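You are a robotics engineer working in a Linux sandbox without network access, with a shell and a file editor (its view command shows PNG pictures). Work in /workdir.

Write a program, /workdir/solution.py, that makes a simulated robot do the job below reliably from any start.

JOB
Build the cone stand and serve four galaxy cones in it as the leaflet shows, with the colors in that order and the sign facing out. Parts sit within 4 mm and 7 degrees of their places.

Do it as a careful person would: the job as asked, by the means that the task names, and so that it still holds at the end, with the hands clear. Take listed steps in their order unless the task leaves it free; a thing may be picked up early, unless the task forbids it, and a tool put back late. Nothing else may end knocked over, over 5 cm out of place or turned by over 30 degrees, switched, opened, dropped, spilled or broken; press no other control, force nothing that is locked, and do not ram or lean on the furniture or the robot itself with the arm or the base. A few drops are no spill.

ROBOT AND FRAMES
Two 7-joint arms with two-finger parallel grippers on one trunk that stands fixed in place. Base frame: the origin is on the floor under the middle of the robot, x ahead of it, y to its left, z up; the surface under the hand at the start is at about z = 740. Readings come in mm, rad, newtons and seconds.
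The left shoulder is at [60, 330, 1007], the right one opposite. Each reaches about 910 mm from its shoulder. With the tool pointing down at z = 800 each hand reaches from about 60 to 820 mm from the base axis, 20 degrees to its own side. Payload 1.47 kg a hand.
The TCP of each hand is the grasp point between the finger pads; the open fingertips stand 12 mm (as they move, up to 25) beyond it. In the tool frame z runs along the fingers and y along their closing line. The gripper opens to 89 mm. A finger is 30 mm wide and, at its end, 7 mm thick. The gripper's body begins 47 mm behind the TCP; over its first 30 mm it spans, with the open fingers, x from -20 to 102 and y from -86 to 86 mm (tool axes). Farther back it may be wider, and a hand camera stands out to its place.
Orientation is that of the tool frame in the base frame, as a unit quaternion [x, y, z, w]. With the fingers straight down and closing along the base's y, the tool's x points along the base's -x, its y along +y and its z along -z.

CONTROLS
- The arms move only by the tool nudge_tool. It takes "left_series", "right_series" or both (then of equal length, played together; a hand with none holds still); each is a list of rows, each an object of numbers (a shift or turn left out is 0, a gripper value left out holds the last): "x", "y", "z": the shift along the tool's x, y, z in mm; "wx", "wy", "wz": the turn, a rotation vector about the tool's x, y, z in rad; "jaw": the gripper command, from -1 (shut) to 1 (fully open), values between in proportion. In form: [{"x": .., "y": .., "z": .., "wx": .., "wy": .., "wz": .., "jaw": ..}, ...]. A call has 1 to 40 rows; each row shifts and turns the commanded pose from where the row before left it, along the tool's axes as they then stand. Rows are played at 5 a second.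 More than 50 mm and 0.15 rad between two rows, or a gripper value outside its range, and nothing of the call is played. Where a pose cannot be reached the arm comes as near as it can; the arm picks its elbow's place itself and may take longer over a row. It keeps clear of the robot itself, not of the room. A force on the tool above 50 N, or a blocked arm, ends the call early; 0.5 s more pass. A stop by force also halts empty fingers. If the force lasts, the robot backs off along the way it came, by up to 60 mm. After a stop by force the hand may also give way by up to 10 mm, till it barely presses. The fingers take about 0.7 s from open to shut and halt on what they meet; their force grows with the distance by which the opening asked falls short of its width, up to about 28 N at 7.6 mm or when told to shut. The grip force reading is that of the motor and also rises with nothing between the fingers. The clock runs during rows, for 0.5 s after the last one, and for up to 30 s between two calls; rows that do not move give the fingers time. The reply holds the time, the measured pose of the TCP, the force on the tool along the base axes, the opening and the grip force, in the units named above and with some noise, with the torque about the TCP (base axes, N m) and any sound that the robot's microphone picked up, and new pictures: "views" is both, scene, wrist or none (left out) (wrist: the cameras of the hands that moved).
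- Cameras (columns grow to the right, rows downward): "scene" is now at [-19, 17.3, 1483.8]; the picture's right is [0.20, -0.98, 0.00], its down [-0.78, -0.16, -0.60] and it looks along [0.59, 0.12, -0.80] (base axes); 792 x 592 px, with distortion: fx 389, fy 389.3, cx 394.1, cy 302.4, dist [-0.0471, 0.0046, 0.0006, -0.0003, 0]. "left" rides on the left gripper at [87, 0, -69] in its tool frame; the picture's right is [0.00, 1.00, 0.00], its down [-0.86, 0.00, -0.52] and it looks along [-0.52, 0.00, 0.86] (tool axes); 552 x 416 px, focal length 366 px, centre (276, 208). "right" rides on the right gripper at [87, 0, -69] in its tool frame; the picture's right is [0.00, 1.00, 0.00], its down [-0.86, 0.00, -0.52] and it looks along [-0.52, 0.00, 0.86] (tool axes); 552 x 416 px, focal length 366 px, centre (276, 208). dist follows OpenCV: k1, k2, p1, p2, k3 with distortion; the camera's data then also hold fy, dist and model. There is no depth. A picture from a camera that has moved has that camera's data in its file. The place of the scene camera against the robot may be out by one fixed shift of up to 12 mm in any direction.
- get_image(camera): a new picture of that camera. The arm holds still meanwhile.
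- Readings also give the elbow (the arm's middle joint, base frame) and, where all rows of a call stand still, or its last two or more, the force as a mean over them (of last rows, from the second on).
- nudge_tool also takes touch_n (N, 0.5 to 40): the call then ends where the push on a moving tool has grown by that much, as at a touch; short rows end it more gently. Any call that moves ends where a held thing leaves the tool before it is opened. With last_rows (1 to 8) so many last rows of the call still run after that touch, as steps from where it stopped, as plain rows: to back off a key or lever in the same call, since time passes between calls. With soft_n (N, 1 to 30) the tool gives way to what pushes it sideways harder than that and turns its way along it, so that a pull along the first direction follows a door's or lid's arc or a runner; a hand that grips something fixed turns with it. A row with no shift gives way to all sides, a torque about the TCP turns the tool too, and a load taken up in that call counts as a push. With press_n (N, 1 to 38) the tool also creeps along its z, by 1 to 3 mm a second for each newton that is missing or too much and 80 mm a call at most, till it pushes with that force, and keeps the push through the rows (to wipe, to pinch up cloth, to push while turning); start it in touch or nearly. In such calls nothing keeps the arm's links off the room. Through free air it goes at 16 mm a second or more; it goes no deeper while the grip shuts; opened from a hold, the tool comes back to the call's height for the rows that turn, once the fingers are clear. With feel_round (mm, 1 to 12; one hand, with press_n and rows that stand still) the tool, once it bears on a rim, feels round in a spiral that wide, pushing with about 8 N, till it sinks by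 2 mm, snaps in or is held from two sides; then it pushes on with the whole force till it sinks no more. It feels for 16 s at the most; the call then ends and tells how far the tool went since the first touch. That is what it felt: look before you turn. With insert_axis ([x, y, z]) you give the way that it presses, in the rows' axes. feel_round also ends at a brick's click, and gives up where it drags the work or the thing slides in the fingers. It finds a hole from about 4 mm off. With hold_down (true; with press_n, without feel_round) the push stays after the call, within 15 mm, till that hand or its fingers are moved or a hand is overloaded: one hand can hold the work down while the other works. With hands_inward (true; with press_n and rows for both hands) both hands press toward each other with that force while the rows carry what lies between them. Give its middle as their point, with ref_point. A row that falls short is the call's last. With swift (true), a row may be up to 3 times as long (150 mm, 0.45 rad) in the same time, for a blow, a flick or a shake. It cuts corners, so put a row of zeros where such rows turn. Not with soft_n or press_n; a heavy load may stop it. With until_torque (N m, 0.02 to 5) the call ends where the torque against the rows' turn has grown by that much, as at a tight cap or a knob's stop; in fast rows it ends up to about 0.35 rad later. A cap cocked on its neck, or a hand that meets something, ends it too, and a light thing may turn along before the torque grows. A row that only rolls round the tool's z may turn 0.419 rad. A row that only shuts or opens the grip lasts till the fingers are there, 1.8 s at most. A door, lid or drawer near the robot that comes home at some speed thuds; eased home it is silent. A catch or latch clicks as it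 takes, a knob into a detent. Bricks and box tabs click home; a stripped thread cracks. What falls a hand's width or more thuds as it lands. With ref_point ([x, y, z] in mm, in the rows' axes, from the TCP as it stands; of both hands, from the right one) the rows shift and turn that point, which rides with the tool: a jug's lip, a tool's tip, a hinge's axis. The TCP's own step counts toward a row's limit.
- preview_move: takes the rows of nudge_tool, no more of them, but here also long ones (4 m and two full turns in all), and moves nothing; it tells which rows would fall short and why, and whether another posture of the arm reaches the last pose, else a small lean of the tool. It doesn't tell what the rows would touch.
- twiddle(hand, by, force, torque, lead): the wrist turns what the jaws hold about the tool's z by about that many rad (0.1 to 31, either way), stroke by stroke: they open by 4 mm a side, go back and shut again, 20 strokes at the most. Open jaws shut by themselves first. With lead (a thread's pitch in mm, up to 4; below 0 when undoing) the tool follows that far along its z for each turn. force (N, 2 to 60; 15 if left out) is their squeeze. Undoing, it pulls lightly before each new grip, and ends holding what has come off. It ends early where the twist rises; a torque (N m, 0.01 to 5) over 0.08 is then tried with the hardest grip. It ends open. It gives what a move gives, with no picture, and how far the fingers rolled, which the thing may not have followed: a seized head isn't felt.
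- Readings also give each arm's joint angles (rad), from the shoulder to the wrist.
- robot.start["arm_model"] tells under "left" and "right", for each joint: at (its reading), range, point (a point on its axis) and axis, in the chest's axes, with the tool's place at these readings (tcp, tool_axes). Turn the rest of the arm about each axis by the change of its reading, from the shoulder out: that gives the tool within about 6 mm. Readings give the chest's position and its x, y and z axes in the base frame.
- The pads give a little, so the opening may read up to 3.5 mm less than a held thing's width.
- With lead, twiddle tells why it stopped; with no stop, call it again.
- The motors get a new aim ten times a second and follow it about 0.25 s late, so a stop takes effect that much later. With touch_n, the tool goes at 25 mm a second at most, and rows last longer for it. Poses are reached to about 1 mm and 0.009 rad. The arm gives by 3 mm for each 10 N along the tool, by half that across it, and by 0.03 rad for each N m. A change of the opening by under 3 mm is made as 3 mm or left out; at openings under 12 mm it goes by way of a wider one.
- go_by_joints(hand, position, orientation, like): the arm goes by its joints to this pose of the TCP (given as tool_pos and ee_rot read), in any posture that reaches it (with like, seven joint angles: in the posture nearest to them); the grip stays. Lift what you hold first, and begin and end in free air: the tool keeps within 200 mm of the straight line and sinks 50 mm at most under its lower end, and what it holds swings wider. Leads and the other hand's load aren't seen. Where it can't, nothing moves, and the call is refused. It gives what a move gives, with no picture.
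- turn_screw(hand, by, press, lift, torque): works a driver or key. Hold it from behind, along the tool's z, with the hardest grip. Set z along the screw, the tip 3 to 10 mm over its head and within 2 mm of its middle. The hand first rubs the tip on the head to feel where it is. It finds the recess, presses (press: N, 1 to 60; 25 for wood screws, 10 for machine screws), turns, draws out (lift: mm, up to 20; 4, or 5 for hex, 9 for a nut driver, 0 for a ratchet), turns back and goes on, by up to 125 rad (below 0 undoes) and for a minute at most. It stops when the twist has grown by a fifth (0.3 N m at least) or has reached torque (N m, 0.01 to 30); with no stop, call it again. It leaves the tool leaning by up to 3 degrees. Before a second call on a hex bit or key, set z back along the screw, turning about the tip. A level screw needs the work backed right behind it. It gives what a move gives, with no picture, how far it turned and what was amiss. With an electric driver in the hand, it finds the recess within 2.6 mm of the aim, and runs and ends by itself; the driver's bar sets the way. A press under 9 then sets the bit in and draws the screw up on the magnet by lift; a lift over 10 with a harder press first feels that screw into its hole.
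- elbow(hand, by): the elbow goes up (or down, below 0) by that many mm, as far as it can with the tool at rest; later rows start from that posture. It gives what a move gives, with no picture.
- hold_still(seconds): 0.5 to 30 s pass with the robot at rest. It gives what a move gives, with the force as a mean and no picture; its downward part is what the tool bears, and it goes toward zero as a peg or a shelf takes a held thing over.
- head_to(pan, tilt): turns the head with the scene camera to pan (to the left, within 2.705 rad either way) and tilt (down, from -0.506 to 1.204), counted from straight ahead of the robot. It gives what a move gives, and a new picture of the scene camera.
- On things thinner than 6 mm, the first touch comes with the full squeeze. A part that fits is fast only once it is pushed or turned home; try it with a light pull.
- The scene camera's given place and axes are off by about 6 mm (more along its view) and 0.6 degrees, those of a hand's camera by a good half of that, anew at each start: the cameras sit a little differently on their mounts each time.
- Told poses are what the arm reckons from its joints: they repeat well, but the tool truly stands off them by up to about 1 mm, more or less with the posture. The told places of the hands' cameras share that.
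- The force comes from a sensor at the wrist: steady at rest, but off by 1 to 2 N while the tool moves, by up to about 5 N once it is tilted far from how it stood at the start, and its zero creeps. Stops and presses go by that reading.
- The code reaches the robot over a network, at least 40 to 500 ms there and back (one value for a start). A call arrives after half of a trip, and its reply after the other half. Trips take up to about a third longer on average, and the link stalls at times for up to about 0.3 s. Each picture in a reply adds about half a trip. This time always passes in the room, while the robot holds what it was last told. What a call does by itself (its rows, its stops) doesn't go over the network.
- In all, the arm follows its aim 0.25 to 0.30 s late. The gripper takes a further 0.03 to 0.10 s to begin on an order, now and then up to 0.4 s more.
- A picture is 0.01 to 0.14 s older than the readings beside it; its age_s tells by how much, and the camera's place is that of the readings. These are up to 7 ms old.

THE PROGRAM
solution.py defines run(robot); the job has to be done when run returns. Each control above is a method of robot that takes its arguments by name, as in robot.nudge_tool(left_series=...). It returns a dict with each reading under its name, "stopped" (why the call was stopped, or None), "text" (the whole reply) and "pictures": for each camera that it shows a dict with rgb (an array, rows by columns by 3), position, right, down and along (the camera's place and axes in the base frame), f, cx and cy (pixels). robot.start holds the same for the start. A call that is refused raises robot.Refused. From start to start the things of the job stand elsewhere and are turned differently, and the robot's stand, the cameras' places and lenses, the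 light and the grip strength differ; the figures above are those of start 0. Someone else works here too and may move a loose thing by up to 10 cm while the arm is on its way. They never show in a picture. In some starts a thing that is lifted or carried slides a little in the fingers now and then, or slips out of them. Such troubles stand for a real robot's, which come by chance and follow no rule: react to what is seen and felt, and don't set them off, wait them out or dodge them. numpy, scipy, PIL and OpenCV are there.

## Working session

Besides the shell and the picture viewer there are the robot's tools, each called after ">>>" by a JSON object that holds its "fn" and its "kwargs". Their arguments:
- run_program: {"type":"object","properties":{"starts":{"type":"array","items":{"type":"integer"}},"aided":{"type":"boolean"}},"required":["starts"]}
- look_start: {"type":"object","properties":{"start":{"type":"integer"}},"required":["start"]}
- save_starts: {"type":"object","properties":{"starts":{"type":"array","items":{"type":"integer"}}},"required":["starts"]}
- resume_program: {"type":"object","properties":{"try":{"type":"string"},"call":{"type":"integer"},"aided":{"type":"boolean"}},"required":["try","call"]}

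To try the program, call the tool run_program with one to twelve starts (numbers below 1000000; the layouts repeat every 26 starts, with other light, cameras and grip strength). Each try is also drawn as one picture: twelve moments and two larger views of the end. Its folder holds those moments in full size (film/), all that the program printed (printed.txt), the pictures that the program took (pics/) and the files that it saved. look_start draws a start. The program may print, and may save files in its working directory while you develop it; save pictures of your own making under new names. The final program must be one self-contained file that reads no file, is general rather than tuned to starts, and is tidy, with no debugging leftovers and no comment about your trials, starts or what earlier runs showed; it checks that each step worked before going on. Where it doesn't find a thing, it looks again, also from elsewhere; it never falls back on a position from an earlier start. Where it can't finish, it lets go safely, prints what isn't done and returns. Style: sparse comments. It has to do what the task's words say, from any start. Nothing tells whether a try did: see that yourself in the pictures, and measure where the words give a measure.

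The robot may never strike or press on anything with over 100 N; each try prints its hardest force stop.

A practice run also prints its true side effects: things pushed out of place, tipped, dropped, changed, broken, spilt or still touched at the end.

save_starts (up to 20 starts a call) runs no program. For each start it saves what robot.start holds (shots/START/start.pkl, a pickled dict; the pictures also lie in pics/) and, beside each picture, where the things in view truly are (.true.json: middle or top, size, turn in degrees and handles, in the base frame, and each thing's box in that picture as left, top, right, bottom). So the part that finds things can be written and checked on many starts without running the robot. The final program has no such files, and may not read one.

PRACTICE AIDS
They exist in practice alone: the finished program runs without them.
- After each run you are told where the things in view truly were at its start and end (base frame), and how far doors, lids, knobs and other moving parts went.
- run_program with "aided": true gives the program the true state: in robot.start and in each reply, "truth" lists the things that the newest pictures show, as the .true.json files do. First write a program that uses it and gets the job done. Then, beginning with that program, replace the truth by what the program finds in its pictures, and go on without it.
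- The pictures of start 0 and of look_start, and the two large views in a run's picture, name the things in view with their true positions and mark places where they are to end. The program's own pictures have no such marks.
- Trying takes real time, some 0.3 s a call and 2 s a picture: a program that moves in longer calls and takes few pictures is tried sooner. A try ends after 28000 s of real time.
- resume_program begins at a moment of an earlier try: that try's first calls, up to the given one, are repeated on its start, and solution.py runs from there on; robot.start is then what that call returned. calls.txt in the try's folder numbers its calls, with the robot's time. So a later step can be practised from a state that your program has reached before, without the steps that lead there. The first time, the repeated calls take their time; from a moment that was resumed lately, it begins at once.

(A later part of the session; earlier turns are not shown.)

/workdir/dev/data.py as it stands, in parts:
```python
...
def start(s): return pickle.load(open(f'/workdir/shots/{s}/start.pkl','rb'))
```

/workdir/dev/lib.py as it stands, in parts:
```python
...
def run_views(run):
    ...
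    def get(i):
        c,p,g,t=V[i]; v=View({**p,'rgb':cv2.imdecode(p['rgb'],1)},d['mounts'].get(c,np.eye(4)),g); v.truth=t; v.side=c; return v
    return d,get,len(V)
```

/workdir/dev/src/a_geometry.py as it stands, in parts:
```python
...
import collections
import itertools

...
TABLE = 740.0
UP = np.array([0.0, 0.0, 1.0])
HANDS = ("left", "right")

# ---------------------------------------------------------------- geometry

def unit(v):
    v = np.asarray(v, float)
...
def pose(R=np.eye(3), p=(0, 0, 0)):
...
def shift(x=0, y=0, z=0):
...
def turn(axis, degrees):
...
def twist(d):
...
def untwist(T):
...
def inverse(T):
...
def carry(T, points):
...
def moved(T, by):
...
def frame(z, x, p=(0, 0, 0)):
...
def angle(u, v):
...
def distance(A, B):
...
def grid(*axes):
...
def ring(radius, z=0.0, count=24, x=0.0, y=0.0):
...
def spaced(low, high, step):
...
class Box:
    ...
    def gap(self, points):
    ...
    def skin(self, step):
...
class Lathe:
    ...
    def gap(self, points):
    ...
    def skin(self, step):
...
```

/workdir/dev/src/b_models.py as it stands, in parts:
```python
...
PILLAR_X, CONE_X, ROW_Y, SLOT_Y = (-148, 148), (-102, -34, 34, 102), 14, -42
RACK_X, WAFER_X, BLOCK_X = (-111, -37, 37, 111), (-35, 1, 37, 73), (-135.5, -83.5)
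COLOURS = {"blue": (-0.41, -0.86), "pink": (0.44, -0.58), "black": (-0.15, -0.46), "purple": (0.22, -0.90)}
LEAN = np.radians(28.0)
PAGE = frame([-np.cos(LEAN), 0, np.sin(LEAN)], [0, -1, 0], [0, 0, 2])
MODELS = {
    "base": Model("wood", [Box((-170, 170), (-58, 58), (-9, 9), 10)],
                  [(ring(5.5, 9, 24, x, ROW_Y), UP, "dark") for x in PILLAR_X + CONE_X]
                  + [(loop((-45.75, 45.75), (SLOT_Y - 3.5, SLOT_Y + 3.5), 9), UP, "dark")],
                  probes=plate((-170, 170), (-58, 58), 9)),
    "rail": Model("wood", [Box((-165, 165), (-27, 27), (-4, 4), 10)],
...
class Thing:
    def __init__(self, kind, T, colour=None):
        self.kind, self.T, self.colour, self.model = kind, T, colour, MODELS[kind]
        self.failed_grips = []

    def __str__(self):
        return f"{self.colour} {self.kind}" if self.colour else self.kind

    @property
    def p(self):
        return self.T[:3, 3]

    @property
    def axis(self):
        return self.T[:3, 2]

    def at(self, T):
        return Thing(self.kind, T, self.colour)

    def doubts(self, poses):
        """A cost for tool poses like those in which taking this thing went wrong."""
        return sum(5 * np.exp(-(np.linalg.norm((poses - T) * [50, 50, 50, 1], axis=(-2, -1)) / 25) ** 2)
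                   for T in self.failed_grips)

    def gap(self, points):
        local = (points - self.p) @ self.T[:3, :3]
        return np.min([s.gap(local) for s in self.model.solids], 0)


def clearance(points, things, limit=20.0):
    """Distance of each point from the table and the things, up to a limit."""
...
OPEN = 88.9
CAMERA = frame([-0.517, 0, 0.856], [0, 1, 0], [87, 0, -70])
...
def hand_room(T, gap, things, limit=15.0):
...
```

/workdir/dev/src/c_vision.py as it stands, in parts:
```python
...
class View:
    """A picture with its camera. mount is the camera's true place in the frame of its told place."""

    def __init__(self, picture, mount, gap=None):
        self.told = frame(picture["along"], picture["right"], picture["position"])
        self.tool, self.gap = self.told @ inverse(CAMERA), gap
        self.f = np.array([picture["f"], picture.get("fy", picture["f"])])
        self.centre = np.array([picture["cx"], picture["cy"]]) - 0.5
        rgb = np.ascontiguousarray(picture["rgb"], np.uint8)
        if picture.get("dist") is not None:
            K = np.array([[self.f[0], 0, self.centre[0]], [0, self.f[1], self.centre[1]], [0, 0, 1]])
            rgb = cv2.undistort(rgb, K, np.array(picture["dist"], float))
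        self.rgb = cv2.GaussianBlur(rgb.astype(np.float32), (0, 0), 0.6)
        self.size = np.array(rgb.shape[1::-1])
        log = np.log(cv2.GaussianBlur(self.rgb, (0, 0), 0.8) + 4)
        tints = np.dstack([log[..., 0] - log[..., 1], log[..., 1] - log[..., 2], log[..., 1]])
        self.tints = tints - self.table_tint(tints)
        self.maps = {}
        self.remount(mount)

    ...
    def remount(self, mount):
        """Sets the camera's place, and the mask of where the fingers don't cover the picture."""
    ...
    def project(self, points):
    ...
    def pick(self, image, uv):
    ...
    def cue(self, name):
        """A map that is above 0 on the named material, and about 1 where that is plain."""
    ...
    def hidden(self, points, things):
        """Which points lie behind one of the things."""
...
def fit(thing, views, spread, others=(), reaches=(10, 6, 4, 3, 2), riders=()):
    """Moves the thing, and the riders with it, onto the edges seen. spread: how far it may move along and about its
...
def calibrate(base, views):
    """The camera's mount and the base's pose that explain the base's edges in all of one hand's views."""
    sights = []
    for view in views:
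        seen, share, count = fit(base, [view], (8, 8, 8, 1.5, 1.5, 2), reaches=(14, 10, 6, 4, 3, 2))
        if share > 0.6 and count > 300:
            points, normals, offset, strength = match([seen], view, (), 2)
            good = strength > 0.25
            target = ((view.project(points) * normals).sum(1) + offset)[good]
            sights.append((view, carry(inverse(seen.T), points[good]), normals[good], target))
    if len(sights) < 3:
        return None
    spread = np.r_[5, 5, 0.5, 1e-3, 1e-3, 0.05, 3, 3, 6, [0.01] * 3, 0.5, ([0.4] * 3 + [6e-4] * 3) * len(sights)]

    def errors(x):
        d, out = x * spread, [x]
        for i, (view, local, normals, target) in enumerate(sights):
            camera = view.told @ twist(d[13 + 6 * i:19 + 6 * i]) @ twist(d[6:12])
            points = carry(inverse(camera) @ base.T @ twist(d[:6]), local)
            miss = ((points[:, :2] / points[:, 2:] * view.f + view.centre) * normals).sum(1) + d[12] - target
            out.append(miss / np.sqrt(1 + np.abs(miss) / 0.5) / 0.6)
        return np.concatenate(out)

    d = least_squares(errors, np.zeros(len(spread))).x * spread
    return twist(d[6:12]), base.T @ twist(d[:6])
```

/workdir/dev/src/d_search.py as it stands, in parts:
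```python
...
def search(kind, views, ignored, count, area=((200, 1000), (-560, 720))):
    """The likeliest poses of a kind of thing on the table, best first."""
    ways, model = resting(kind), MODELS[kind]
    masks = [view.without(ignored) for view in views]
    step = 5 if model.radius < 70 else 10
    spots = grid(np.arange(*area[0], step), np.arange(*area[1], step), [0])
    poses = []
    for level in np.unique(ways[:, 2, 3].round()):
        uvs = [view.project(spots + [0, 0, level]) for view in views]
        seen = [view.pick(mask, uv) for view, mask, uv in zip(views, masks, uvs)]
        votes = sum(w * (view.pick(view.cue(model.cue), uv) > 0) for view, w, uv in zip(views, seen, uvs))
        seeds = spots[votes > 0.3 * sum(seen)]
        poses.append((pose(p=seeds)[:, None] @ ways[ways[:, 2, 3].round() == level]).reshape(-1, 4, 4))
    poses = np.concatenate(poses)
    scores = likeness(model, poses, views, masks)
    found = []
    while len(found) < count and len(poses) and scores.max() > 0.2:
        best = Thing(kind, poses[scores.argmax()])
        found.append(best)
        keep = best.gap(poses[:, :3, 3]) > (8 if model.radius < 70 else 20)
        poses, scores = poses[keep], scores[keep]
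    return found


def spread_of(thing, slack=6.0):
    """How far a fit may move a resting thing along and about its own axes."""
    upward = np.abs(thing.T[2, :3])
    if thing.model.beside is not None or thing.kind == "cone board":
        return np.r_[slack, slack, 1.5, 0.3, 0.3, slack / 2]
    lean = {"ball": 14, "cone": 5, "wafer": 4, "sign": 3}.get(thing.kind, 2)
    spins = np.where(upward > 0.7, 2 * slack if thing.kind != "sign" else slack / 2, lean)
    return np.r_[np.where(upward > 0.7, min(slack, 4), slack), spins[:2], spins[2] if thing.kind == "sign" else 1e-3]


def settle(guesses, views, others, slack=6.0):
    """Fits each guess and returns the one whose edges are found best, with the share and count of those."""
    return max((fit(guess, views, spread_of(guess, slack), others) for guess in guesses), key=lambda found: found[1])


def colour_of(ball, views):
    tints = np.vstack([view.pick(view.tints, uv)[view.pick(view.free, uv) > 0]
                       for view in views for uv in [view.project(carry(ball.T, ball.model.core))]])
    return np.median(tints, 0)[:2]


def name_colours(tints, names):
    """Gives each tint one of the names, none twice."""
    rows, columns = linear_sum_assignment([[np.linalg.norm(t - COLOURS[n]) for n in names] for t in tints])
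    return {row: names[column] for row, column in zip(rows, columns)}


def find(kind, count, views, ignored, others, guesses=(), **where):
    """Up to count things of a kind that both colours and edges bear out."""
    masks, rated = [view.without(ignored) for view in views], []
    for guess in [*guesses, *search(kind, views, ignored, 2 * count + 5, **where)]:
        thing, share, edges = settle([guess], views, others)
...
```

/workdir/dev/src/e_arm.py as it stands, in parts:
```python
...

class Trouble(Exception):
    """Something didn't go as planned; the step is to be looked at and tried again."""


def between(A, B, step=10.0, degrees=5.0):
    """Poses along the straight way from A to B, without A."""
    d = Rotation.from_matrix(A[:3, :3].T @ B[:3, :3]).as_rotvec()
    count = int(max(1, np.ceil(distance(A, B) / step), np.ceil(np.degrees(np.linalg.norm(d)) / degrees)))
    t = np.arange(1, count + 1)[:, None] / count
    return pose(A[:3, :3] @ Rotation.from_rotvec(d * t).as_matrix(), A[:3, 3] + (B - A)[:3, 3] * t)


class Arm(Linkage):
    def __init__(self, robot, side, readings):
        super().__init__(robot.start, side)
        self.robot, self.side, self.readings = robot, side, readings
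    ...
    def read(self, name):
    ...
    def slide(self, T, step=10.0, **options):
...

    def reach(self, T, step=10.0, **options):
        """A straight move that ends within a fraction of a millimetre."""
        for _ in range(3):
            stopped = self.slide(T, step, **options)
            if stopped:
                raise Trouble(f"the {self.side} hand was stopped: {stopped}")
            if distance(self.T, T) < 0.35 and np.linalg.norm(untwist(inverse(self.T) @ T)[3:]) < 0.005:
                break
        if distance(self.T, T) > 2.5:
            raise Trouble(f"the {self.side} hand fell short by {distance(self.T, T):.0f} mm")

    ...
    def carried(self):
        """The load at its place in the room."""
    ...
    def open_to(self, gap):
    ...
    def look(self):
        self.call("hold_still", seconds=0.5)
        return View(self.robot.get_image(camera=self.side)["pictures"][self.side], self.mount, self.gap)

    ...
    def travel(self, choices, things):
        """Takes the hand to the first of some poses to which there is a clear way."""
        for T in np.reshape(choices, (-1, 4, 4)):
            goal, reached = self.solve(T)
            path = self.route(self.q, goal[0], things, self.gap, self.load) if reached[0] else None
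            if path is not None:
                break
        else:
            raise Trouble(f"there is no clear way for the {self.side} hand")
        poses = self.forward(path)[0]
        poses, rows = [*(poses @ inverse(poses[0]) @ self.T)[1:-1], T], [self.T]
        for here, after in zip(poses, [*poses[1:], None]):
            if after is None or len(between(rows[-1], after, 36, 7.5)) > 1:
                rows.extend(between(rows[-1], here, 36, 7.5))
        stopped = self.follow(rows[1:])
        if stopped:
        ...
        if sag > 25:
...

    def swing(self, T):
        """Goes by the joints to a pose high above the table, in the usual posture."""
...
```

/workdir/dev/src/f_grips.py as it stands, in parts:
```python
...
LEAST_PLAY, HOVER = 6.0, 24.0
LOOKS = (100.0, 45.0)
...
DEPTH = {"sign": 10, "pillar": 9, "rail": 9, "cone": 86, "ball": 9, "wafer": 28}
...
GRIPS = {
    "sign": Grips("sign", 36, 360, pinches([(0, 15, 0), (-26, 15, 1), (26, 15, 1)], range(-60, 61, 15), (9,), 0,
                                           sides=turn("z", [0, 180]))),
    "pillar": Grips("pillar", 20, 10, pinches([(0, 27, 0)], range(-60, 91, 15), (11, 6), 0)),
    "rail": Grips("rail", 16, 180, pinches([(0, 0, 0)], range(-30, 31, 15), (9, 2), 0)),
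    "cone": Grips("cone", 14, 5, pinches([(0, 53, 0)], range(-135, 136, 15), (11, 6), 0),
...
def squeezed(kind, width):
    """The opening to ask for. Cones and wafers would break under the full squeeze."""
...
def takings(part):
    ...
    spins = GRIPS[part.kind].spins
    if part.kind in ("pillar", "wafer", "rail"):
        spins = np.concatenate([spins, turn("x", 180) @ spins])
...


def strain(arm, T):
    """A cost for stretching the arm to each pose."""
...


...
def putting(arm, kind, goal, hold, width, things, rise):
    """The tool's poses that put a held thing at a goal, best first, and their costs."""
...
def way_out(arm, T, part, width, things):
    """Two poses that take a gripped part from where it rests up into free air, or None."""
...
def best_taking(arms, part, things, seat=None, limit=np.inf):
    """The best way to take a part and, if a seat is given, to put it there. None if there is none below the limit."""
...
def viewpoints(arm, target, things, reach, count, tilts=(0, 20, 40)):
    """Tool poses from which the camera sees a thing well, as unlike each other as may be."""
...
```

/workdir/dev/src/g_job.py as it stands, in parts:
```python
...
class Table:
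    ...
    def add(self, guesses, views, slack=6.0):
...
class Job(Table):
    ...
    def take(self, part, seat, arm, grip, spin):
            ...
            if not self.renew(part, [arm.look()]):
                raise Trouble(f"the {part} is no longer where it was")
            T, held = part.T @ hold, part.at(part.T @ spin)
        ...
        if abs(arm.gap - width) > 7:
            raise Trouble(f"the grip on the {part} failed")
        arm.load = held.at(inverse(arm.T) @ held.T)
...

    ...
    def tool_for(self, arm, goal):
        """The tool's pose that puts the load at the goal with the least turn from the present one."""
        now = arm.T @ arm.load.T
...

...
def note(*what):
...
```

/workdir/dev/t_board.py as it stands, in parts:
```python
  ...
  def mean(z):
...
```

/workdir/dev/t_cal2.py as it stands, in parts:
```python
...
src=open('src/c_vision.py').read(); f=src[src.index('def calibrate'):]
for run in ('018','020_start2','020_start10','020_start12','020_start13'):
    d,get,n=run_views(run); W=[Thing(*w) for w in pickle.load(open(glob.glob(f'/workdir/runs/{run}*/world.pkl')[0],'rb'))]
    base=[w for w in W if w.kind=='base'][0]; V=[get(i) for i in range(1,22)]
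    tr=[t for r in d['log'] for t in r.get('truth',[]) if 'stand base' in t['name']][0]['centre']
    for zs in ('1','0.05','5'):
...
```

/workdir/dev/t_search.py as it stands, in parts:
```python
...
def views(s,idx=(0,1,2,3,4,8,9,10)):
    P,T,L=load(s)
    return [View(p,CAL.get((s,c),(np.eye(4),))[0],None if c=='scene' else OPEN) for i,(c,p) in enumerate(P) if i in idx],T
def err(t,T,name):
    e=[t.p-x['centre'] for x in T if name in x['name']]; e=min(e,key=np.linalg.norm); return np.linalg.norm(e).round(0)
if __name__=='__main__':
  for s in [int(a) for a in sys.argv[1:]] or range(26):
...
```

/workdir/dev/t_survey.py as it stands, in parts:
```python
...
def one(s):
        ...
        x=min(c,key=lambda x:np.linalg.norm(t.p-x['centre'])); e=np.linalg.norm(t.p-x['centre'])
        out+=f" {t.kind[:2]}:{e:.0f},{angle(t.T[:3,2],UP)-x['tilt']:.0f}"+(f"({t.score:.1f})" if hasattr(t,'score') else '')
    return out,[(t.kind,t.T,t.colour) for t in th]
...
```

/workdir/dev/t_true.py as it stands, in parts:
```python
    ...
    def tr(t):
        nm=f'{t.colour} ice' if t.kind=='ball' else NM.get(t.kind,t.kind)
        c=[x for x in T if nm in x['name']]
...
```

View /tmp/a.png

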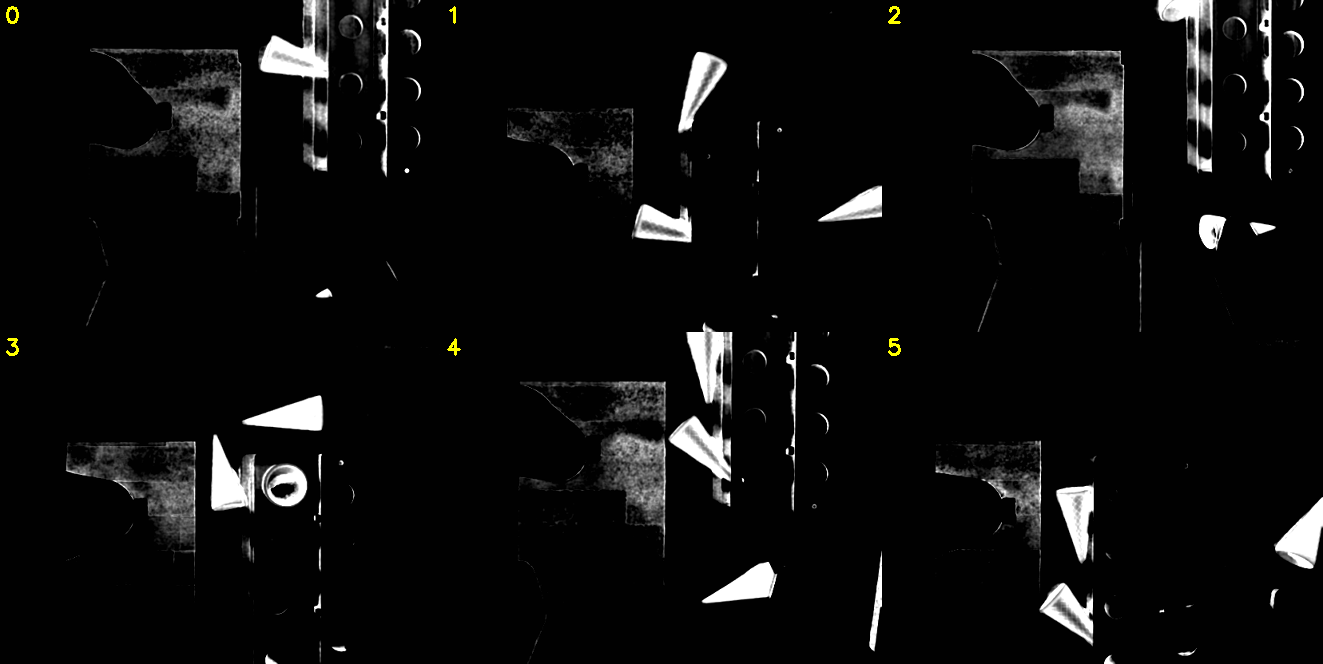

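```bash
cd /workdir/dev; export OMP_NUM_THREADS=1 OPENBLAS_NUM_THREADS=1; python3 - <<'E'
s=open('src/d_search.py').read()
a=s.index('    found = []\n    while len(found) < count and len(poses)')
s=s[:a]+'''    found = []
    while len(found) < count and len(poses) and scores.max() > 0.2:
        found.append(Thing(kind, poses[scores.argmax()]))
        ends = np.array([[model.radius, 0, 0], [0, 0, model.radius]])[int(kind not in FLAT)]
        apart = np.linalg.norm((poses - found[-1].T)[:, :3] @ np.array([[*ends, 1], [*-ends, 1]]).T, axis=1).max(1)
        poses, scores = poses[apart > 0.45 * model.radius], scores[apart > 0.45 * model.radius]
    return found


def spread_of(thing, slack):
    """How far a fit may move a resting thing along and about its own axes."""
    if thing.kind in FIXTURES:
        return np.r_[slack, slack, 0.01, 0.01, 0.01, slack / 3]
    upward = np.abs(thing.T[2, :3]) > 0.7
    lean = {"ball": 14, "cone": 5, "wafer": 4, "sign": 3}.get(thing.kind, 1.5)
    turns = np.where(upward, slack / 2 if thing.kind in FLAT else 2 * slack, lean)
    return np.r_[np.where(upward, min(slack, 5), slack), turns[:2], turns[2] if thing.kind in FLAT else 1e-3]


def tints_on(thing, points, views, others, cue=None):
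    """What the views show at those of some points of a thing that aren't hidden: tints, or a cue's values."""
    points, seen = carry(thing.T, points), []
    for view in views:
        uv = view.project(points)
        shown = view.pick(view.free, uv) > 0
        if shown.any():
            shown[shown] = ~view.hidden(points[shown], others)
        seen.append(view.pick(view.cue(cue) if cue else view.tints, uv)[shown])
    return np.concatenate(seen)


def rate(guess, views, others, slack=6.0, riders=(), reaches=(10, 6, 4, 3, 2)):
    """Fits a guess. Returns the thing and a score from 0 to 1 for its edges and colour, or None if too little shows."""
    thing, share, count = fit(guess, views, spread_of(guess, slack), others, reaches, riders)
    if count < 40:
        return guess, None
    if thing.model.cue != "any":
        inside = tints_on(thing, thing.model.core, views, others, thing.model.cue) > 0
        share *= min(1, (inside.sum() + 1) / (0.7 * len(inside) + 1))
    return thing, share


def name_colours(tints):
    """Gives each tint the name of a ball's colour, none twice. Also returns how far off they are in all."""
    misses = np.linalg.norm(np.array(tints)[:, None, :2] - list(COLOURS.values()), axis=2)
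    rows, columns = linear_sum_assignment(misses)
    return [list(COLOURS)[column] for column in columns], misses[rows, columns].sum()
'''
open('src/d_search.py','w').write(s)
s=open('src/b_models.py').read()
s=s.replace("LEAN = np.radians(28.0)",'''FIXTURES = ("leaflet", "base", "cone board", "topping board")
FLAT = (*FIXTURES, "rail", "sign")
LEAN = np.radians(28.0)''')
open('src/b_models.py','w').write(s)
E
git mv 2>/dev/null; mv src/g_job.py src_old/g_job2.py
cat > src/g_table.py <<'E'
# ---------------------------------------------------------------- the table

def pointing(x, y, z, azimuth=0, tilt=0):
    """The tool pointing down, or tilted outward, with its camera toward the azimuth."""
    return shift(x, y, z) @ turn("z", azimuth) @ turn("y", -tilt) @ turn("x", 180)


def looking_down(x, y, azimuth):
    return shift(x, y, TABLE + 430) @ turn("z", azimuth - 90) @ turn("x", 180) @ inverse(CAMERA)


PARKED = {"left": pointing(260, 640, 1100, 60), "right": pointing(260, -640, 1100, -60)}
SWEEP = {"left": [(380, 540, 15), (580, 660, 15), (800, 620, 10), (800, 430, 0), (620, 400, 0), (640, 170, 0),
                  (380, 250, 0)],
         "right": [(400, -330, 0), (600, -340, 0), (810, -300, 0), (780, -130, 10), (610, -50, 15), (380, -40, 15)]}
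COUNTS = {"leaflet": 1, "base": 1, "rail": 1, "cone board": 1, "topping board": 1, "sign": 1, "wafer": 4, "ball": 4,
          "cone": 4, "pillar": 2}
# Where the parts go on the base, in the leaflet's order.
SEATS = {"sign": [shift(0, SLOT_Y, 25)], "pillar": [shift(x, ROW_Y, 42) for x in PILLAR_X],
         "rail": [shift(0, ROW_Y, 79)],
         **{kind: [shift(x, ROW_Y, z) for x in CONE_X] for kind, z in [("cone", 56.5), ("ball", 127.5), ("wafer", 159.5)]}}
HOLDERS = {"sign": ("topping board", [shift(146, -15, 32) @ turn("z", -90)]),
           "wafer": ("topping board", [shift(x, -48, 43.5) for x in WAFER_X]),
           "pillar": ("topping board", [shift(x, -48, 51) for x in BLOCK_X]),
           "cone": ("cone board", [shift(x, 50, 63) for x in RACK_X])}
FLIP = turn("z", 180)
SURE = 0.5


class Table:
    """What is known of the things on the table, and the looking that keeps it true."""

    def __init__(self, robot):
        readings = dict(robot.start)
        self.robot, self.arms = robot, [Arm(robot, side, readings) for side in HANDS]
        self.things, self.order, self.maybe = [], None, []

    def all(self, *kinds):
        return [thing for thing in self.things if thing.kind in kinds]

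    def the(self, kind):
        return self.all(kind)[0]

    def but(self, *things):
        return [thing for thing in self.things if thing not in things]

    def missing(self):
        return [kind for kind, count in COUNTS.items() if len(self.all(kind)) < count]

    def use(self, arm):
        """Takes the other hand out of the way."""
        for other in self.arms:
            if other is not arm and distance(other.T, PARKED[other.side]) > 20:
                other.travel(PARKED[other.side], self.things)
        return arm

    def look_from(self, arm, poses):
        self.use(arm).open_to(OPEN)
        views = []
        for T in poses:
            with contextlib.suppress(NoWay):
                arm.travel(T, self.things)
                views.append(arm.look())
        return views

    def look_at(self, target, reach, count):
        """Views of a thing or a place with the hand that is nearer to it."""
        arm = min(self.arms, key=lambda arm: np.linalg.norm(arm.shoulder - target.p))
        return self.look_from(arm, viewpoints(arm, target, self.things, reach, count))

    def sweep(self, aside=(0, 0, 0)):
        return [view for arm in self.arms
                for view in self.look_from(arm, [looking_down(*spot) for spot in np.add(SWEEP[arm.side], aside)])]

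    def survey(self):
        """Looks the whole table over, and measures each hand camera's place against the base."""
        for arm in self.arms:
            arm.swing(PARKED[arm.side])
        scene = View(self.robot.get_image(camera="scene")["pictures"]["scene"], np.eye(4))
        views = self.sweep()
        self.things = (search("leaflet", [scene] + views, [], 1, area=((600, 1000), (-300, 500))))
        base = search("base", views, self.things, 1)[0]
        base = max((rate(guess, views, self.things) for guess in (base, base.at(base.T @ FLIP))), key=score_of)[0]
        self.things.append(base)
        for arm in self.arms[::-1]:
            views += self.look_from(arm, viewpoints(arm, base, self.things, 340, 4, (10, 25, 40)))
            own = [view for view in views if view.side == arm.side]
            arm.mount, base.T = calibrate(base, own)
            for view in own:
                view.remount(arm.mount)
        self.take_stock(views)
        self.read_leaflet(views)

    def read_leaflet(self, views):
        """The order of the colours in the leaflet's view from above, from left to right as seen from the sign."""
        leaflet = self.the("leaflet")
        readings = []
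        for dx, dy in grid(range(-12, 13, 3), range(-9, 10, 3)):
            dots = [tints_on(leaflet, carry(PAGE, ring(6, 1, 8, x + dx, 52 + dy)), views, []) for x in LEAFLET_DOTS]
            if all(len(dot) for dot in dots):
                readings.append(name_colours([np.median(dot, 0) for dot in dots]))
        note("leaflet", *min(readings, key=lambda reading: reading[1]))
        self.order = min(readings, key=lambda reading: reading[1])[0]

    def guesses(self, kind, views):
        """Where a thing of this kind may be: in its holder, on its seat, or wherever the colours suggest."""
        if kind == "cone board":
            under = [frame(UP, rail.T[:3, 0], [*rail.p[:2], TABLE]) for rail in self.all("rail")]
            return [Thing(kind, T @ way @ shift(y=52)) for T in under for way in (np.eye(4), FLIP)]
        holder, places = HOLDERS.get(kind, (None, []))
        poses = [board.T @ place for board in self.all(holder) for place in places]
        poses += [base.T @ seat for base in self.all("base") for seat in SEATS.get(kind, [])]
        masked = {"ball": ["sign"], "cone": ["ball", "cone board", "rail"], "topping board": ["ball"], "leaflet": [],
                  "base": [], "rail": ["base"]}.get(kind, ["base", "rail", "sign", "wafer", "ball", "cone"])
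        lacking = COUNTS[kind] - len(self.all(kind))
        ways = {"base": [np.eye(4), FLIP], "rail": [shift(x) for x in (0, -68, 68)],
                "topping board": [way @ shift(x) for way in (np.eye(4), shift(-20, 40) @ FLIP @ shift(20, -40))
                                  for x in range(-32, 33, 16)]}.get(kind, [np.eye(4)])
        count = 1 if kind in FLAT else 4 + 5 * lacking
        found = search(kind, views, self.all("leaflet", kind, *masked), count) if kind != "wafer" else []
        return [Thing(kind, T) for T in poses] + [thing.at(thing.T @ way) for thing in found for way in ways]

    def riders(self, thing):
        """What is fixed to a thing, and helps to tell its pose."""
        if thing.kind == "topping board":
            return [Thing(kind, thing.T @ place) for kind in ("sign", "wafer") for place in HOLDERS[kind][1]
                    if all(distance(part.T, thing.T @ place) < 10 for part in self.all(kind)[:1])]
        return []

    def seek(self, kind, views):
        """Adds the things of a kind that the views show and that aren't known yet."""
        rated = [rate(guess, views, self.things, riders=self.riders(guess)) for guess in self.guesses(kind, views)]
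        for thing, score in sorted(rated, key=score_of, reverse=True):
            inside = carry(thing.T, thing.model.core)
            clash = [other for other in self.all(kind, *SOLID) if np.mean(other.gap(inside) < -1) > 0.15]
            if len(self.all(kind)) < COUNTS[kind] and score and (kind in FLAT or not clash):
                note("seek", thing, score)
                if score > SURE:
                    self.things.append(thing)
                elif score > SURE / 2:
                    self.maybe.append(thing)

    def account(self, views):
        """Brings what is known into line with the views."""
        self.maybe = []
        for thing in list(self.things):
            found, score = rate(thing, views, self.but(thing), 3.0)
            note("check", thing, found, score)
            if score is not None and score < 0.7 * SURE:
                self.things.remove(thing)
            elif score_of((found, score)) > SURE:
                thing.T = found.T
        for kind in self.missing():
            self.seek(kind, views)
        balls = self.all("ball")
        tints = [np.median(tints_on(ball, ball.model.core, views, self.but(ball)), 0) if ball.colour is None
                 else [*COLOURS[ball.colour], 0] for ball in balls]
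        for ball, name in zip(balls, name_colours(tints)[0] if balls else ()):
            ball.colour = name

    def take_stock(self, views):
        """Accounts for every thing. What the views don't show is looked for from near by, and all over the table."""
        def closer():
            return [view for thing in self.maybe[:3] for view in self.look_at(thing, 260, 2)]

        for more in (list, closer, self.sweep, closer, lambda: self.sweep((-70, -60, 30)), closer):
            extra = more()
            if extra or more is list:
                views = views + extra
                self.account(views)
            if not self.missing():
                return
        raise Stuck(f"a {self.missing()[0]} could not be found")
E
python3 - <<'E'
import re
s=open('/workdir/dev/src/d_search.py').read()
s=s.replace('def name_colours(','''def score_of(rated):
    return rated[1] or 0.0


def name_colours(''')
open('/workdir/dev/src/d_search.py','w').write(s)
s=open('/workdir/dev/src/b_models.py').read()
s=s.replace('LEAN = np.radians(28.0)','SOLID = ("ball", "cone", "pillar")\nLEAFLET_DOTS = (96.3, 120.5, 144.7, 168.8)\nLEAN = np.radians(28.0)')
open('/workdir/dev/src/b_models.py','w').write(s)
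s=open('/workdir/dev/src/a_geometry.py').read()
s=s.replace("import itertools","import contextlib\nimport itertools")
s=s.replace('''

# ---------------------------------------------------------------- geometry''','''

class Trouble(Exception):
    """Something didn't go as planned; the step is to be looked at and tried again."""


class NoWay(Trouble):
    """The hand has no clear way to a pose, and hasn't moved."""


class Stuck(Exception):
    """The job can't be finished."""


# ---------------------------------------------------------------- geometry''')
open('/workdir/dev/src/a_geometry.py','w').write(s)
s=open('/workdir/dev/src/e_arm.py').read()
s=s.replace('''class Trouble(Exception):
    """Something didn't go as planned; the step is to be looked at and tried again."""


''','').replace('raise Trouble(f"there is no clear way','raise NoWay(f"there is no clear way')
s=s.replace('[self.side], self.mount, self.gap)','[self.side], self.mount, self.side, self.gap)')
open('/workdir/dev/src/e_arm.py','w').write(s)
s=open('/workdir/dev/src/c_vision.py').read()
s=s.replace('def __init__(self, picture, mount, gap=None):','def __init__(self, picture, mount, side=None, gap=None):').replace('self.tool, self.gap = self.told @ inverse(CAMERA), gap','self.tool, self.side, self.gap = self.told @ inverse(CAMERA), side, gap')
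s=s.replace('''    if len(sights) < 3:
        return None
''','''    if len(sights) < 3:
        raise Stuck("a hand camera could not be checked against the base")
''')
open('/workdir/dev/src/c_vision.py','w').write(s)
s=open('/workdir/dev/lib.py').read()
s=s.replace("np.eye(4)),g)","np.eye(4)),c,g)")+"def note(*w): pass\n"
open('/workdir/dev/lib.py','w').write(s)
s=open('/workdir/dev/t_search.py').read()
s=s.replace("[0],None if c","[0],c,None if c"); open('/workdir/dev/t_search.py','w').write(s)
E
cat > t_stock.py <<'E'
from t_search import *
import lib, multiprocessing as mp
class Rb:
    def __init__(s,st): s.start=st
def one(s):
    if '_' in s or s=='018':
        d,get,n=run_views(s); V=[get(i) for i in range(22)]; T=list({(t['name'],tuple(t['centre'])):t for r in d['log'][:76] for t in r.get('truth',[])}.values())
    else: V,T=views(int(s),range(14))
    t0=time.time(); tb=Table(Rb(start(0))); L=[]; lib.note=lambda *w:L.append(w)
    tb.things=search("leaflet",V,[],1,area=((600,1000),(-300,500))); V=V[1:]
    tb.account(V); out=f'{s} {time.time()-t0:.0f}s miss{tb.missing()}'
    try: tb.read_leaflet(V); out+=f' {"".join(c[:2] for c in tb.order)} {L[-1][2]:.2f}'
    except Exception as e: out+=' '+repr(e)
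    last=None
    for w in L:
        if w[0]=='check': out+=f' lf{w[3] or 0:.2f}'
        if w[0]!='seek': continue
        t=w[1]; nm={'cone':'waffle','ball':f'{t.colour} ice','base':'stand base'}.get(t.kind,t.kind)
        c=[np.linalg.norm(t.p-x['centre']) for x in T if nm in x['name']]; e=min(c,default=0)
        if w[2]>SURE/2: out+=(f' {t.kind[:2]}' if t.kind!=last else '')+f' {w[2]*100:.0f}'+(f'!{e:.0f}' if e>3.5 and t.kind!='wafer' else ''); last=t.kind
    return out,[(t.kind,t.T,t.colour) for t in tb.things]
if __name__=='__main__':
    names=sys.argv[1:] or [str(i) for i in range(26)]+['018','020_start2','020_start10','020_start12','020_start13']; R={}
    for s,(o,W) in zip(names,mp.Pool(2).imap(one,names)): print(o,flush=True); R[s]=W
    if len(names)>20: pickle.dump(R,open('stock.pkl','wb'))
E
time timeout 570 python3 t_stock.py 6 18 19 10 13 020_start12
```

```text
6 56s miss['wafer'] blpiblpu 0.52 lf0.84 ba 97 ra 86 co 85 to 92 si 99 wa 96 95 ba 100 97 94 91 co 82!4 79 75 56 pi 94 93
18 45s miss['wafer'] blpiblpu 0.52 lf0.89 ba 90 ra 89 co 83 to 95 si 99 wa 97 96 95 ba 97 94 87!4 74 co 93 84 75 68 pi 88 77
19 36s miss[] blpiblpu 1.23 lf0.56 ba 75 ra 87 co 86 to 57 si 98!8 wa 97 92 92 82 ba 97!8 66 66!13 56 co 97 95 54 52 pi 57!5 56
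10 44s miss[] blpiblpu 0.61 lf0.70 ba 93 ra 87 co 84 to 85 si 96 wa 100 97 95 89 ba 95 93 91 90 co 84 76 69 65 pi 81 75
13 45s miss[] blpiblpu 0.64 lf0.80 ba 96 ra 93 co 90 to 93 si 98 wa 97 92 90 89 ba 99 94 93 86 co 88 82 76 65 pi 95 93
020_start12 67s miss[] blpiblpu 0.71 lf0.70 ba 95 ra 94 co 89 to 88 si 97 wa 96 95 94 94 ba 92 90 89 81 co 86 80 75 75 pi 90 87
real	2m56.351s
user	4m28.946s
sys	0m31.930s
```

```bash
cd /workdir/dev; export OMP_NUM_THREADS=1 OPENBLAS_NUM_THREADS=1; mkdir -p /tmp/snap && cp -r src /tmp/snap/; nohup python3 t_stock.py > /tmp/stock.txt 2>&1 &
sleep 8
cat > /workdir/dev/h_job.tmp <<'E'
# ---------------------------------------------------------------- the job

# Offsets at which a part is tried if it doesn't go straight in, and how coarse they are for each kind.
HOPS = np.vstack([ring(0, 0, 1), ring(1, 0, 6), ring(2.1, 0, 10)])
HOP_SIZE = {"cone": 4.0, "ball": 2.0, "wafer": 1.5}
STANDS_ON = {"ball": "cone", "wafer": "ball"}


class Job(Table):
    arm = None

    def seat(self, kind, slot):
        return self.the("base").T @ SEATS[kind][slot]

    def sitter(self, kind, slot, within=4.0, degrees=7.0):
        """The part that sits on a seat, if one does."""
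        seat = self.seat(kind, slot)
        for part in self.all(kind):
            lean = angle(part.axis, seat[:3, 2])
            lean = min(lean, 180 - lean) if kind in TWO_ENDED else lean
            if kind == "sign":
                lean = max(lean, angle(part.T[:3, 0], seat[:3, 0]))
            if distance(part.T, seat) < within and lean < degrees and part.colour in (None, self.order[slot]):
                return part
        return None

    def open_seats(self):
        return [(kind, slot) for kind in SEATS for slot in range(len(SEATS[kind])) if not self.sitter(kind, slot)]

    def stand(self):
        """The base and what sits fast on it."""
        return [self.the("base"), *filter(None, [self.sitter("rail", 0)])]

    # ------------------------------------------------------------ taking

    def renew(self, thing, views, slack=3.0, hiding=()):
        """Corrects a thing's pose from close views. Tells whether they bear it out."""
        found, score = rate(thing, views, [*self.but(thing), *hiding], slack, reaches=(14, 9, 6, 4, 3, 2))
        note("renew", thing, found, score)
        if score and score > SURE:
            thing.T = found.T
        return score is None or score > SURE

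    def take(self, taking):
        arm, part, hold, width = taking.arm, taking.part, taking.spin @ taking.hold, taking.width
        others = self.but(part)
        plays = spaced(LEAST_PLAY, min(GRIPS[part.kind].play, OPEN - width), 3)
        room = hand_room(np.array([part.T @ hold] * len(plays)), width + plays, others, 4)
        self.arm = self.use(arm)
        arm.open_to(width + plays[room >= min(room[0], 4) - 0.3].max())
        part.failed_grips.append(part.T @ hold)
        arm.travel(part.T @ hold @ shift(z=-LOOKS[0]), self.things)
        views = []
        for back in LOOKS:
            arm.reach(part.T @ hold @ shift(z=-back), 8)
            views.append(arm.look())
            if not self.renew(part, views):
                raise Trouble(f"the {part} is no longer where it was")
        T, held = part.T @ hold, part.at(part.T @ taking.spin)
        way = way_out(arm, T, held, width, others)
        if way is None or hand_room(T, arm.gap, others) < 0:
            part.failed_grips.pop()
            raise Trouble(f"the {part} has to be taken another way")
        try:
            arm.reach(T, 5, touch_n=7)
            arm.open_to(squeezed(part.kind, width))
            note("gripped", part, arm.gap, width)
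            if abs(arm.gap - width + 2) > 5 or arm.gap < arm.asked + 1:
                raise Trouble(f"the grip on the {part} failed")
            arm.load = held.at(inverse(arm.T) @ held.T)
            self.things.remove(part)
            for T in way:
                arm.reach(T, 5, touch_n=20, rough=True)
        except Trouble:
            if arm.load is None:
                self.back_out(arm, width + LEAST_PLAY + 2)
            raise
        self.weigh_up(arm, arm.look())

    def back_out(self, arm, gap, looks=()):
        """Opens the fingers and draws them back, with views on the way."""
        arm.load, start, views = None, arm.T, []
        arm.open_to(min(gap, OPEN))
        for back in looks or LOOKS[1:]:
            arm.slide(start @ shift(z=-back), 7)
            views += [arm.look()] if looks else []
        return views

    def weigh_up(self, arm, view):
        """Measures how the load sits in the fingers, where it may have slid or swung."""
        load = arm.load.at(view.tool @ arm.load.T)
        across = np.abs(arm.load.T[1, :3]) > 0.7
        spread = np.r_[np.where(across, 0.7, 2), np.where(across, 4, 1)]
        best = fit(load, [view], spread, (), (14, 9, 6, 4, 3, 2))
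        if best[1] < 0.75:
            slides = [shift(x, 0, z) @ turn("y", swing) for x, z, swing in grid([-6, 0, 6], [-6, 0, 6], [-14, 0, 14])]
            fits = [fit(load.at(view.tool @ slid @ arm.load.T), [view], spread, (), (12, 7, 4, 2)) for slid in slides]
            best = max([best, *[(thing, share - 0.12, count) for thing, share, count in fits]], key=score_of)
        note("weigh", load, *best[:2])
        if best[1] > 0.45:
            arm.load.T = inverse(view.tool) @ best[0].T

    # ------------------------------------------------------------ putting

    def bring(self, arm, goal, rise):
        """Carries the load to above a goal, turned whichever way suits the arm."""
        poses = putting(arm, arm.load.kind, goal, inverse(arm.load.T), arm.gap, self.things, rise)[0]
        arm.travel(moved(poses[:8], UP * rise), self.things)

    @staticmethod
    def tool_for(arm, goal):
        """The tool's pose that puts the load at the goal with the least turn from the present one."""
        now = arm.carried.T
        if arm.load.kind not in FLAT:
            goal = frame(goal[:3, 2], now[:3, 0], goal[:3, 3])
        elif arm.load.kind == "rail" and goal[:3, 0] @ now[:3, 0] < 0:
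            goal = goal @ FLIP
        return goal @ inverse(arm.load.T)

    def sight(self, arm, kind, slot):
        """Looks at the load and at the seat below it, and returns the seat's pose."""
        view = arm.look()
        self.weigh_up(arm, view)
        base, *riders = self.stand()
        hiding = [*self.but(base, *riders), arm.carried]
        found, share, count = fit(base, [view], (1, 1, 0.01, 0.01, 0.01, 0.3), hiding, (5, 3, 2), riders)
        note("stand", base, found, share, count)
        if count > 150 and share < 0.35:
            raise Trouble("the stand is no longer where it was")
        if count > 60 and share > SURE:
            for thing in [*filter(None, [self.sitter(k, s) for k in SEATS for s in range(len(SEATS[k]))]), base]:
                thing.T = found.T @ inverse(base.T) @ thing.T
        if kind not in STANDS_ON:
            return self.seat(kind, slot)
        below = self.sitter(STANDS_ON[kind], slot)
        if not below or not self.renew(below, [view], 1.0, [arm.carried]):
            raise Trouble(f"the {STANDS_ON[kind]} is no longer on its seat")
        rim = below.T @ shift(z=below.model.skin[:, 2].max())
        seat = self.seat(kind, slot)
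        return moved(seat, (rim[:3, 3] - seat[:3, 3]) * [1, 1, 0])

    def put(self, arm, kind, slot):
        depth = DEPTH[kind]
        self.bring(arm, self.seat(kind, slot), depth + HOVER)
        for hops in (HOPS[:1], HOPS[:7], HOPS[7:]):
            T = self.tool_for(arm, self.sight(arm, kind, slot))
            arm.reach(moved(T, UP * (depth + 7)), 6)
            for hop in hops * HOP_SIZE.get(kind, 1):
                if self.insert(arm, T, hop):
                    return self.release(arm)
            arm.reach(moved(T, UP * (depth + HOVER)), 5, rough=True)
        raise Trouble(f"the {arm.load} doesn't go in")

    def insert(self, arm, T, hop):
        """Lowers the load until it touches. Tells whether it is home."""
        kind, near = arm.load.kind, min(DEPTH[arm.load.kind], 14) + 3
        aim = moved(T, hop)
        if kind == "cone":
            # The tip swings about the hole in the rail.
            pivot = shift(*(T @ arm.load.T @ [0, 0, 15, 1])[:3])
            aim = pivot @ twist(np.r_[0, 0, 0, hop[1], -hop[0], 0] / 72) @ inverse(pivot) @ T
        if DEPTH[kind] > 14 and kind != "cone":
            near = DEPTH[kind] + 3
        stopped = arm.slide(moved(aim, UP * near), 4, touch_n=4)
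        stopped = stopped or arm.slide(moved(aim, UP * -2.5), 1.3, touch_n=4)
        short = arm.T[2, 3] - aim[2, 3]
        note("insert", kind, hop[:2], short, bool(stopped), arm.read("force"))
        if short < 3.5:
            return True
        arm.slide(moved(arm.T, UP * max(near - short, 4)), 3)
        return False

    def release(self, arm):
        """Lets go, and sees whether the part stayed."""
        part = arm.carried
        self.things.append(part)
        views = self.back_out(arm, arm.gap + 10, LOOKS[::-1])
        if not self.renew(part, views):
            raise Trouble(f"the {part} didn't stay where it was put")

    def resting_place(self, arm, seat):
        """A free place on the table for the load, if possible one from which it can be taken to its seat."""
        load, base, hold = arm.load, self.the("base"), inverse(arm.load.T)
        spots = grid(range(360, 720, 30), np.arange(-420, self.the("cone board").p[1], 30), [TABLE + 5])
        room = np.min([thing.gap(spots) for thing in self.things], 0) - load.model.radius
        cost = np.maximum(70 - room, 0) / 8 + sum(np.abs(np.linalg.norm(spots - other.shoulder, axis=1) - 600)
                                                  for other in self.arms) / 150
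        best = np.inf, None
        for _ in range(4):
            spot = spots[cost.argmin()]
            cost[np.linalg.norm(spots - spot, axis=1) < 90] = np.inf
            for rest in shift(*spot[:2]) @ laid(load.kind):
                there = putting(arm, load.kind, rest, hold, arm.gap, self.things, HOVER)[1].min(initial=np.inf)
                if there < best[0] and clearance(carry(rest, load.model.shell) + 9 * UP, self.things).min() > 5:
                    back = best_taking(self.arms, load.at(rest), self.things, seat, min(best[0] - there, 30))
                    best = min(best, (there + (back.cost if back else 40), rest), key=lambda pair: pair[0])
            if best[0] < 22:
                break
        note("rest", best[0])
        if best[1] is None:
            raise Stuck(f"there is no place to put the {load} down")
        return best[1]

    def lay_down(self, arm, seat):
        rest = self.resting_place(arm, seat)
        self.bring(arm, rest, HOVER)
        self.weigh_up(arm, arm.look())
        T = self.tool_for(arm, rest)
        arm.reach(moved(T, UP * 8), 5, rough=True, touch_n=4)
        arm.slide(moved(T, UP * -3), 1.5, touch_n=3)
        self.release(arm)

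    # ------------------------------------------------------------ the steps

    def advance(self):
        """Seats one part of the first step that isn't done, or brings one nearer."""
        kind = self.open_seats()[0][0]
        slots = [slot for name, slot in self.open_seats() if name == kind]
        seated = [self.sitter(kind, slot, 25, 30) for slot in range(len(SEATS[kind]))]
        pairs = [(seated[slot], slot) for slot in slots if seated[slot]] or [
            (part, self.order.index(part.colour) if part.colour else slots[0])
            for part in self.all(kind) if part not in seated]
        pairs.sort(key=lambda pair: min(np.linalg.norm(arm.shoulder - pair[0].p) for arm in self.arms))
        for direct, (part, slot) in itertools.product((True, False), pairs):
            seat = self.seat(kind, slot)
            taking = best_taking(self.arms, part, self.but(part), seat if direct else None)
            if taking:
                note("plan", part, slot, direct, taking.cost, taking.arm.side, taking.width)
                self.take(taking)
                return self.put(taking.arm, kind, slot) if direct else self.lay_down(taking.arm, seat)
        raise Stuck(f"no hand can get at the {pairs[0][0]}")

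    def recover(self):
        """Frees the hand in use, and looks round the place where things went wrong."""
        spot = Thing("ball", shift(*self.arm.T[:2, 3], TABLE + 30))
        if self.arm.load:
            self.lay_down(self.arm, self.seat(self.arm.load.kind, 0))
        self.take_stock(self.look_at(spot, 400, 2))

    def inspect(self):
        """Looks the whole stand over."""
        base = self.the("base")
        self.take_stock([view for x in (-70, 70)
                         for view in self.look_at(Thing("ball", base.T @ shift(x, ROW_Y, 125)), 300, 2)])

    def build(self):
        troubles, inspected, troubled = 0, False, False
        while troubled or not inspected or self.open_seats():
            note("step")
            try:
                if troubled:
                    self.recover()
                    troubled = False
                elif self.open_seats():
                    inspected = False
                    self.advance()
                else:
                    self.inspect()
                    inspected = True
            except Trouble as trouble:
                print(trouble)
                note("trouble", trouble)
                troubles, troubled = troubles + 1, True
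                if troubles > 20:
                    raise Stuck("too much has gone wrong")
        self.use(None)


def note(*what):
    pass


def run(robot):
    job = Job(robot)
    job.survey()
    job.build()
E
cd /workdir/dev; mv h_job.tmp src/h_job.py; python3 - <<'E'
s=open('/workdir/dev/src/e_arm.py').read()
a=s.index('    def reach(self'); b=s.index('    @property\n    def carried')
s=s[:a]+'''    def reach(self, T, step=10.0, rough=False, **options):
        """A straight move that ends within a fraction of a millimetre, unless it may be rough."""
        for _ in range(1 if rough else 3):
            if distance(self.T, T) < 0.35 and np.linalg.norm(untwist(inverse(self.T) @ T)[3:]) < 0.005:
                break
            stopped = self.slide(T, step, **options)
            if stopped:
                raise Trouble(f"the {self.side} hand was stopped: {stopped}")
        if distance(self.T, T) > (8 if rough else 2.5):
            raise Trouble(f"the {self.side} hand fell short by {distance(self.T, T):.0f} mm")

'''+s[b:]
open('/workdir/dev/src/e_arm.py','w').write(s)
s=open('/workdir/dev/src/b_models.py').read()
s=s.replace('SOLID = ','TWO_ENDED = ("pillar", "wafer", "rail")\nSOLID = '); open('/workdir/dev/src/b_models.py','w').write(s)
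s=open('/workdir/dev/src/f_grips.py').read()
s=s.replace('if part.kind in ("pillar", "wafer", "rail"):','if part.kind in TWO_ENDED:')
s=s.replace('''def strain(arm, T):''','''def laid(kind):
    """The poses in which a thing may be put down over the origin."""
    lying = {"cone": shift(z=14) @ turn("y", 78.3), "pillar": shift(z=11) @ turn("y", 90), "sign": shift(z=26),
             "wafer": shift(z=5.5) @ turn("y", 90), "rail": shift(z=4)}
    poses = [*turn("z", np.arange(0, 360, 45)) @ lying[kind]] if kind in lying else []
    poses += [shift(z=-MODELS[kind].skin[:, 2].min())] * (kind in ("ball", "wafer", "pillar"))
    return shift(z=TABLE) @ np.array(poses)


def strain(arm, T):''')
open('/workdir/dev/src/f_grips.py','w').write(s)
E
cat /tmp/stock.txt
```

```text
(no output)
```

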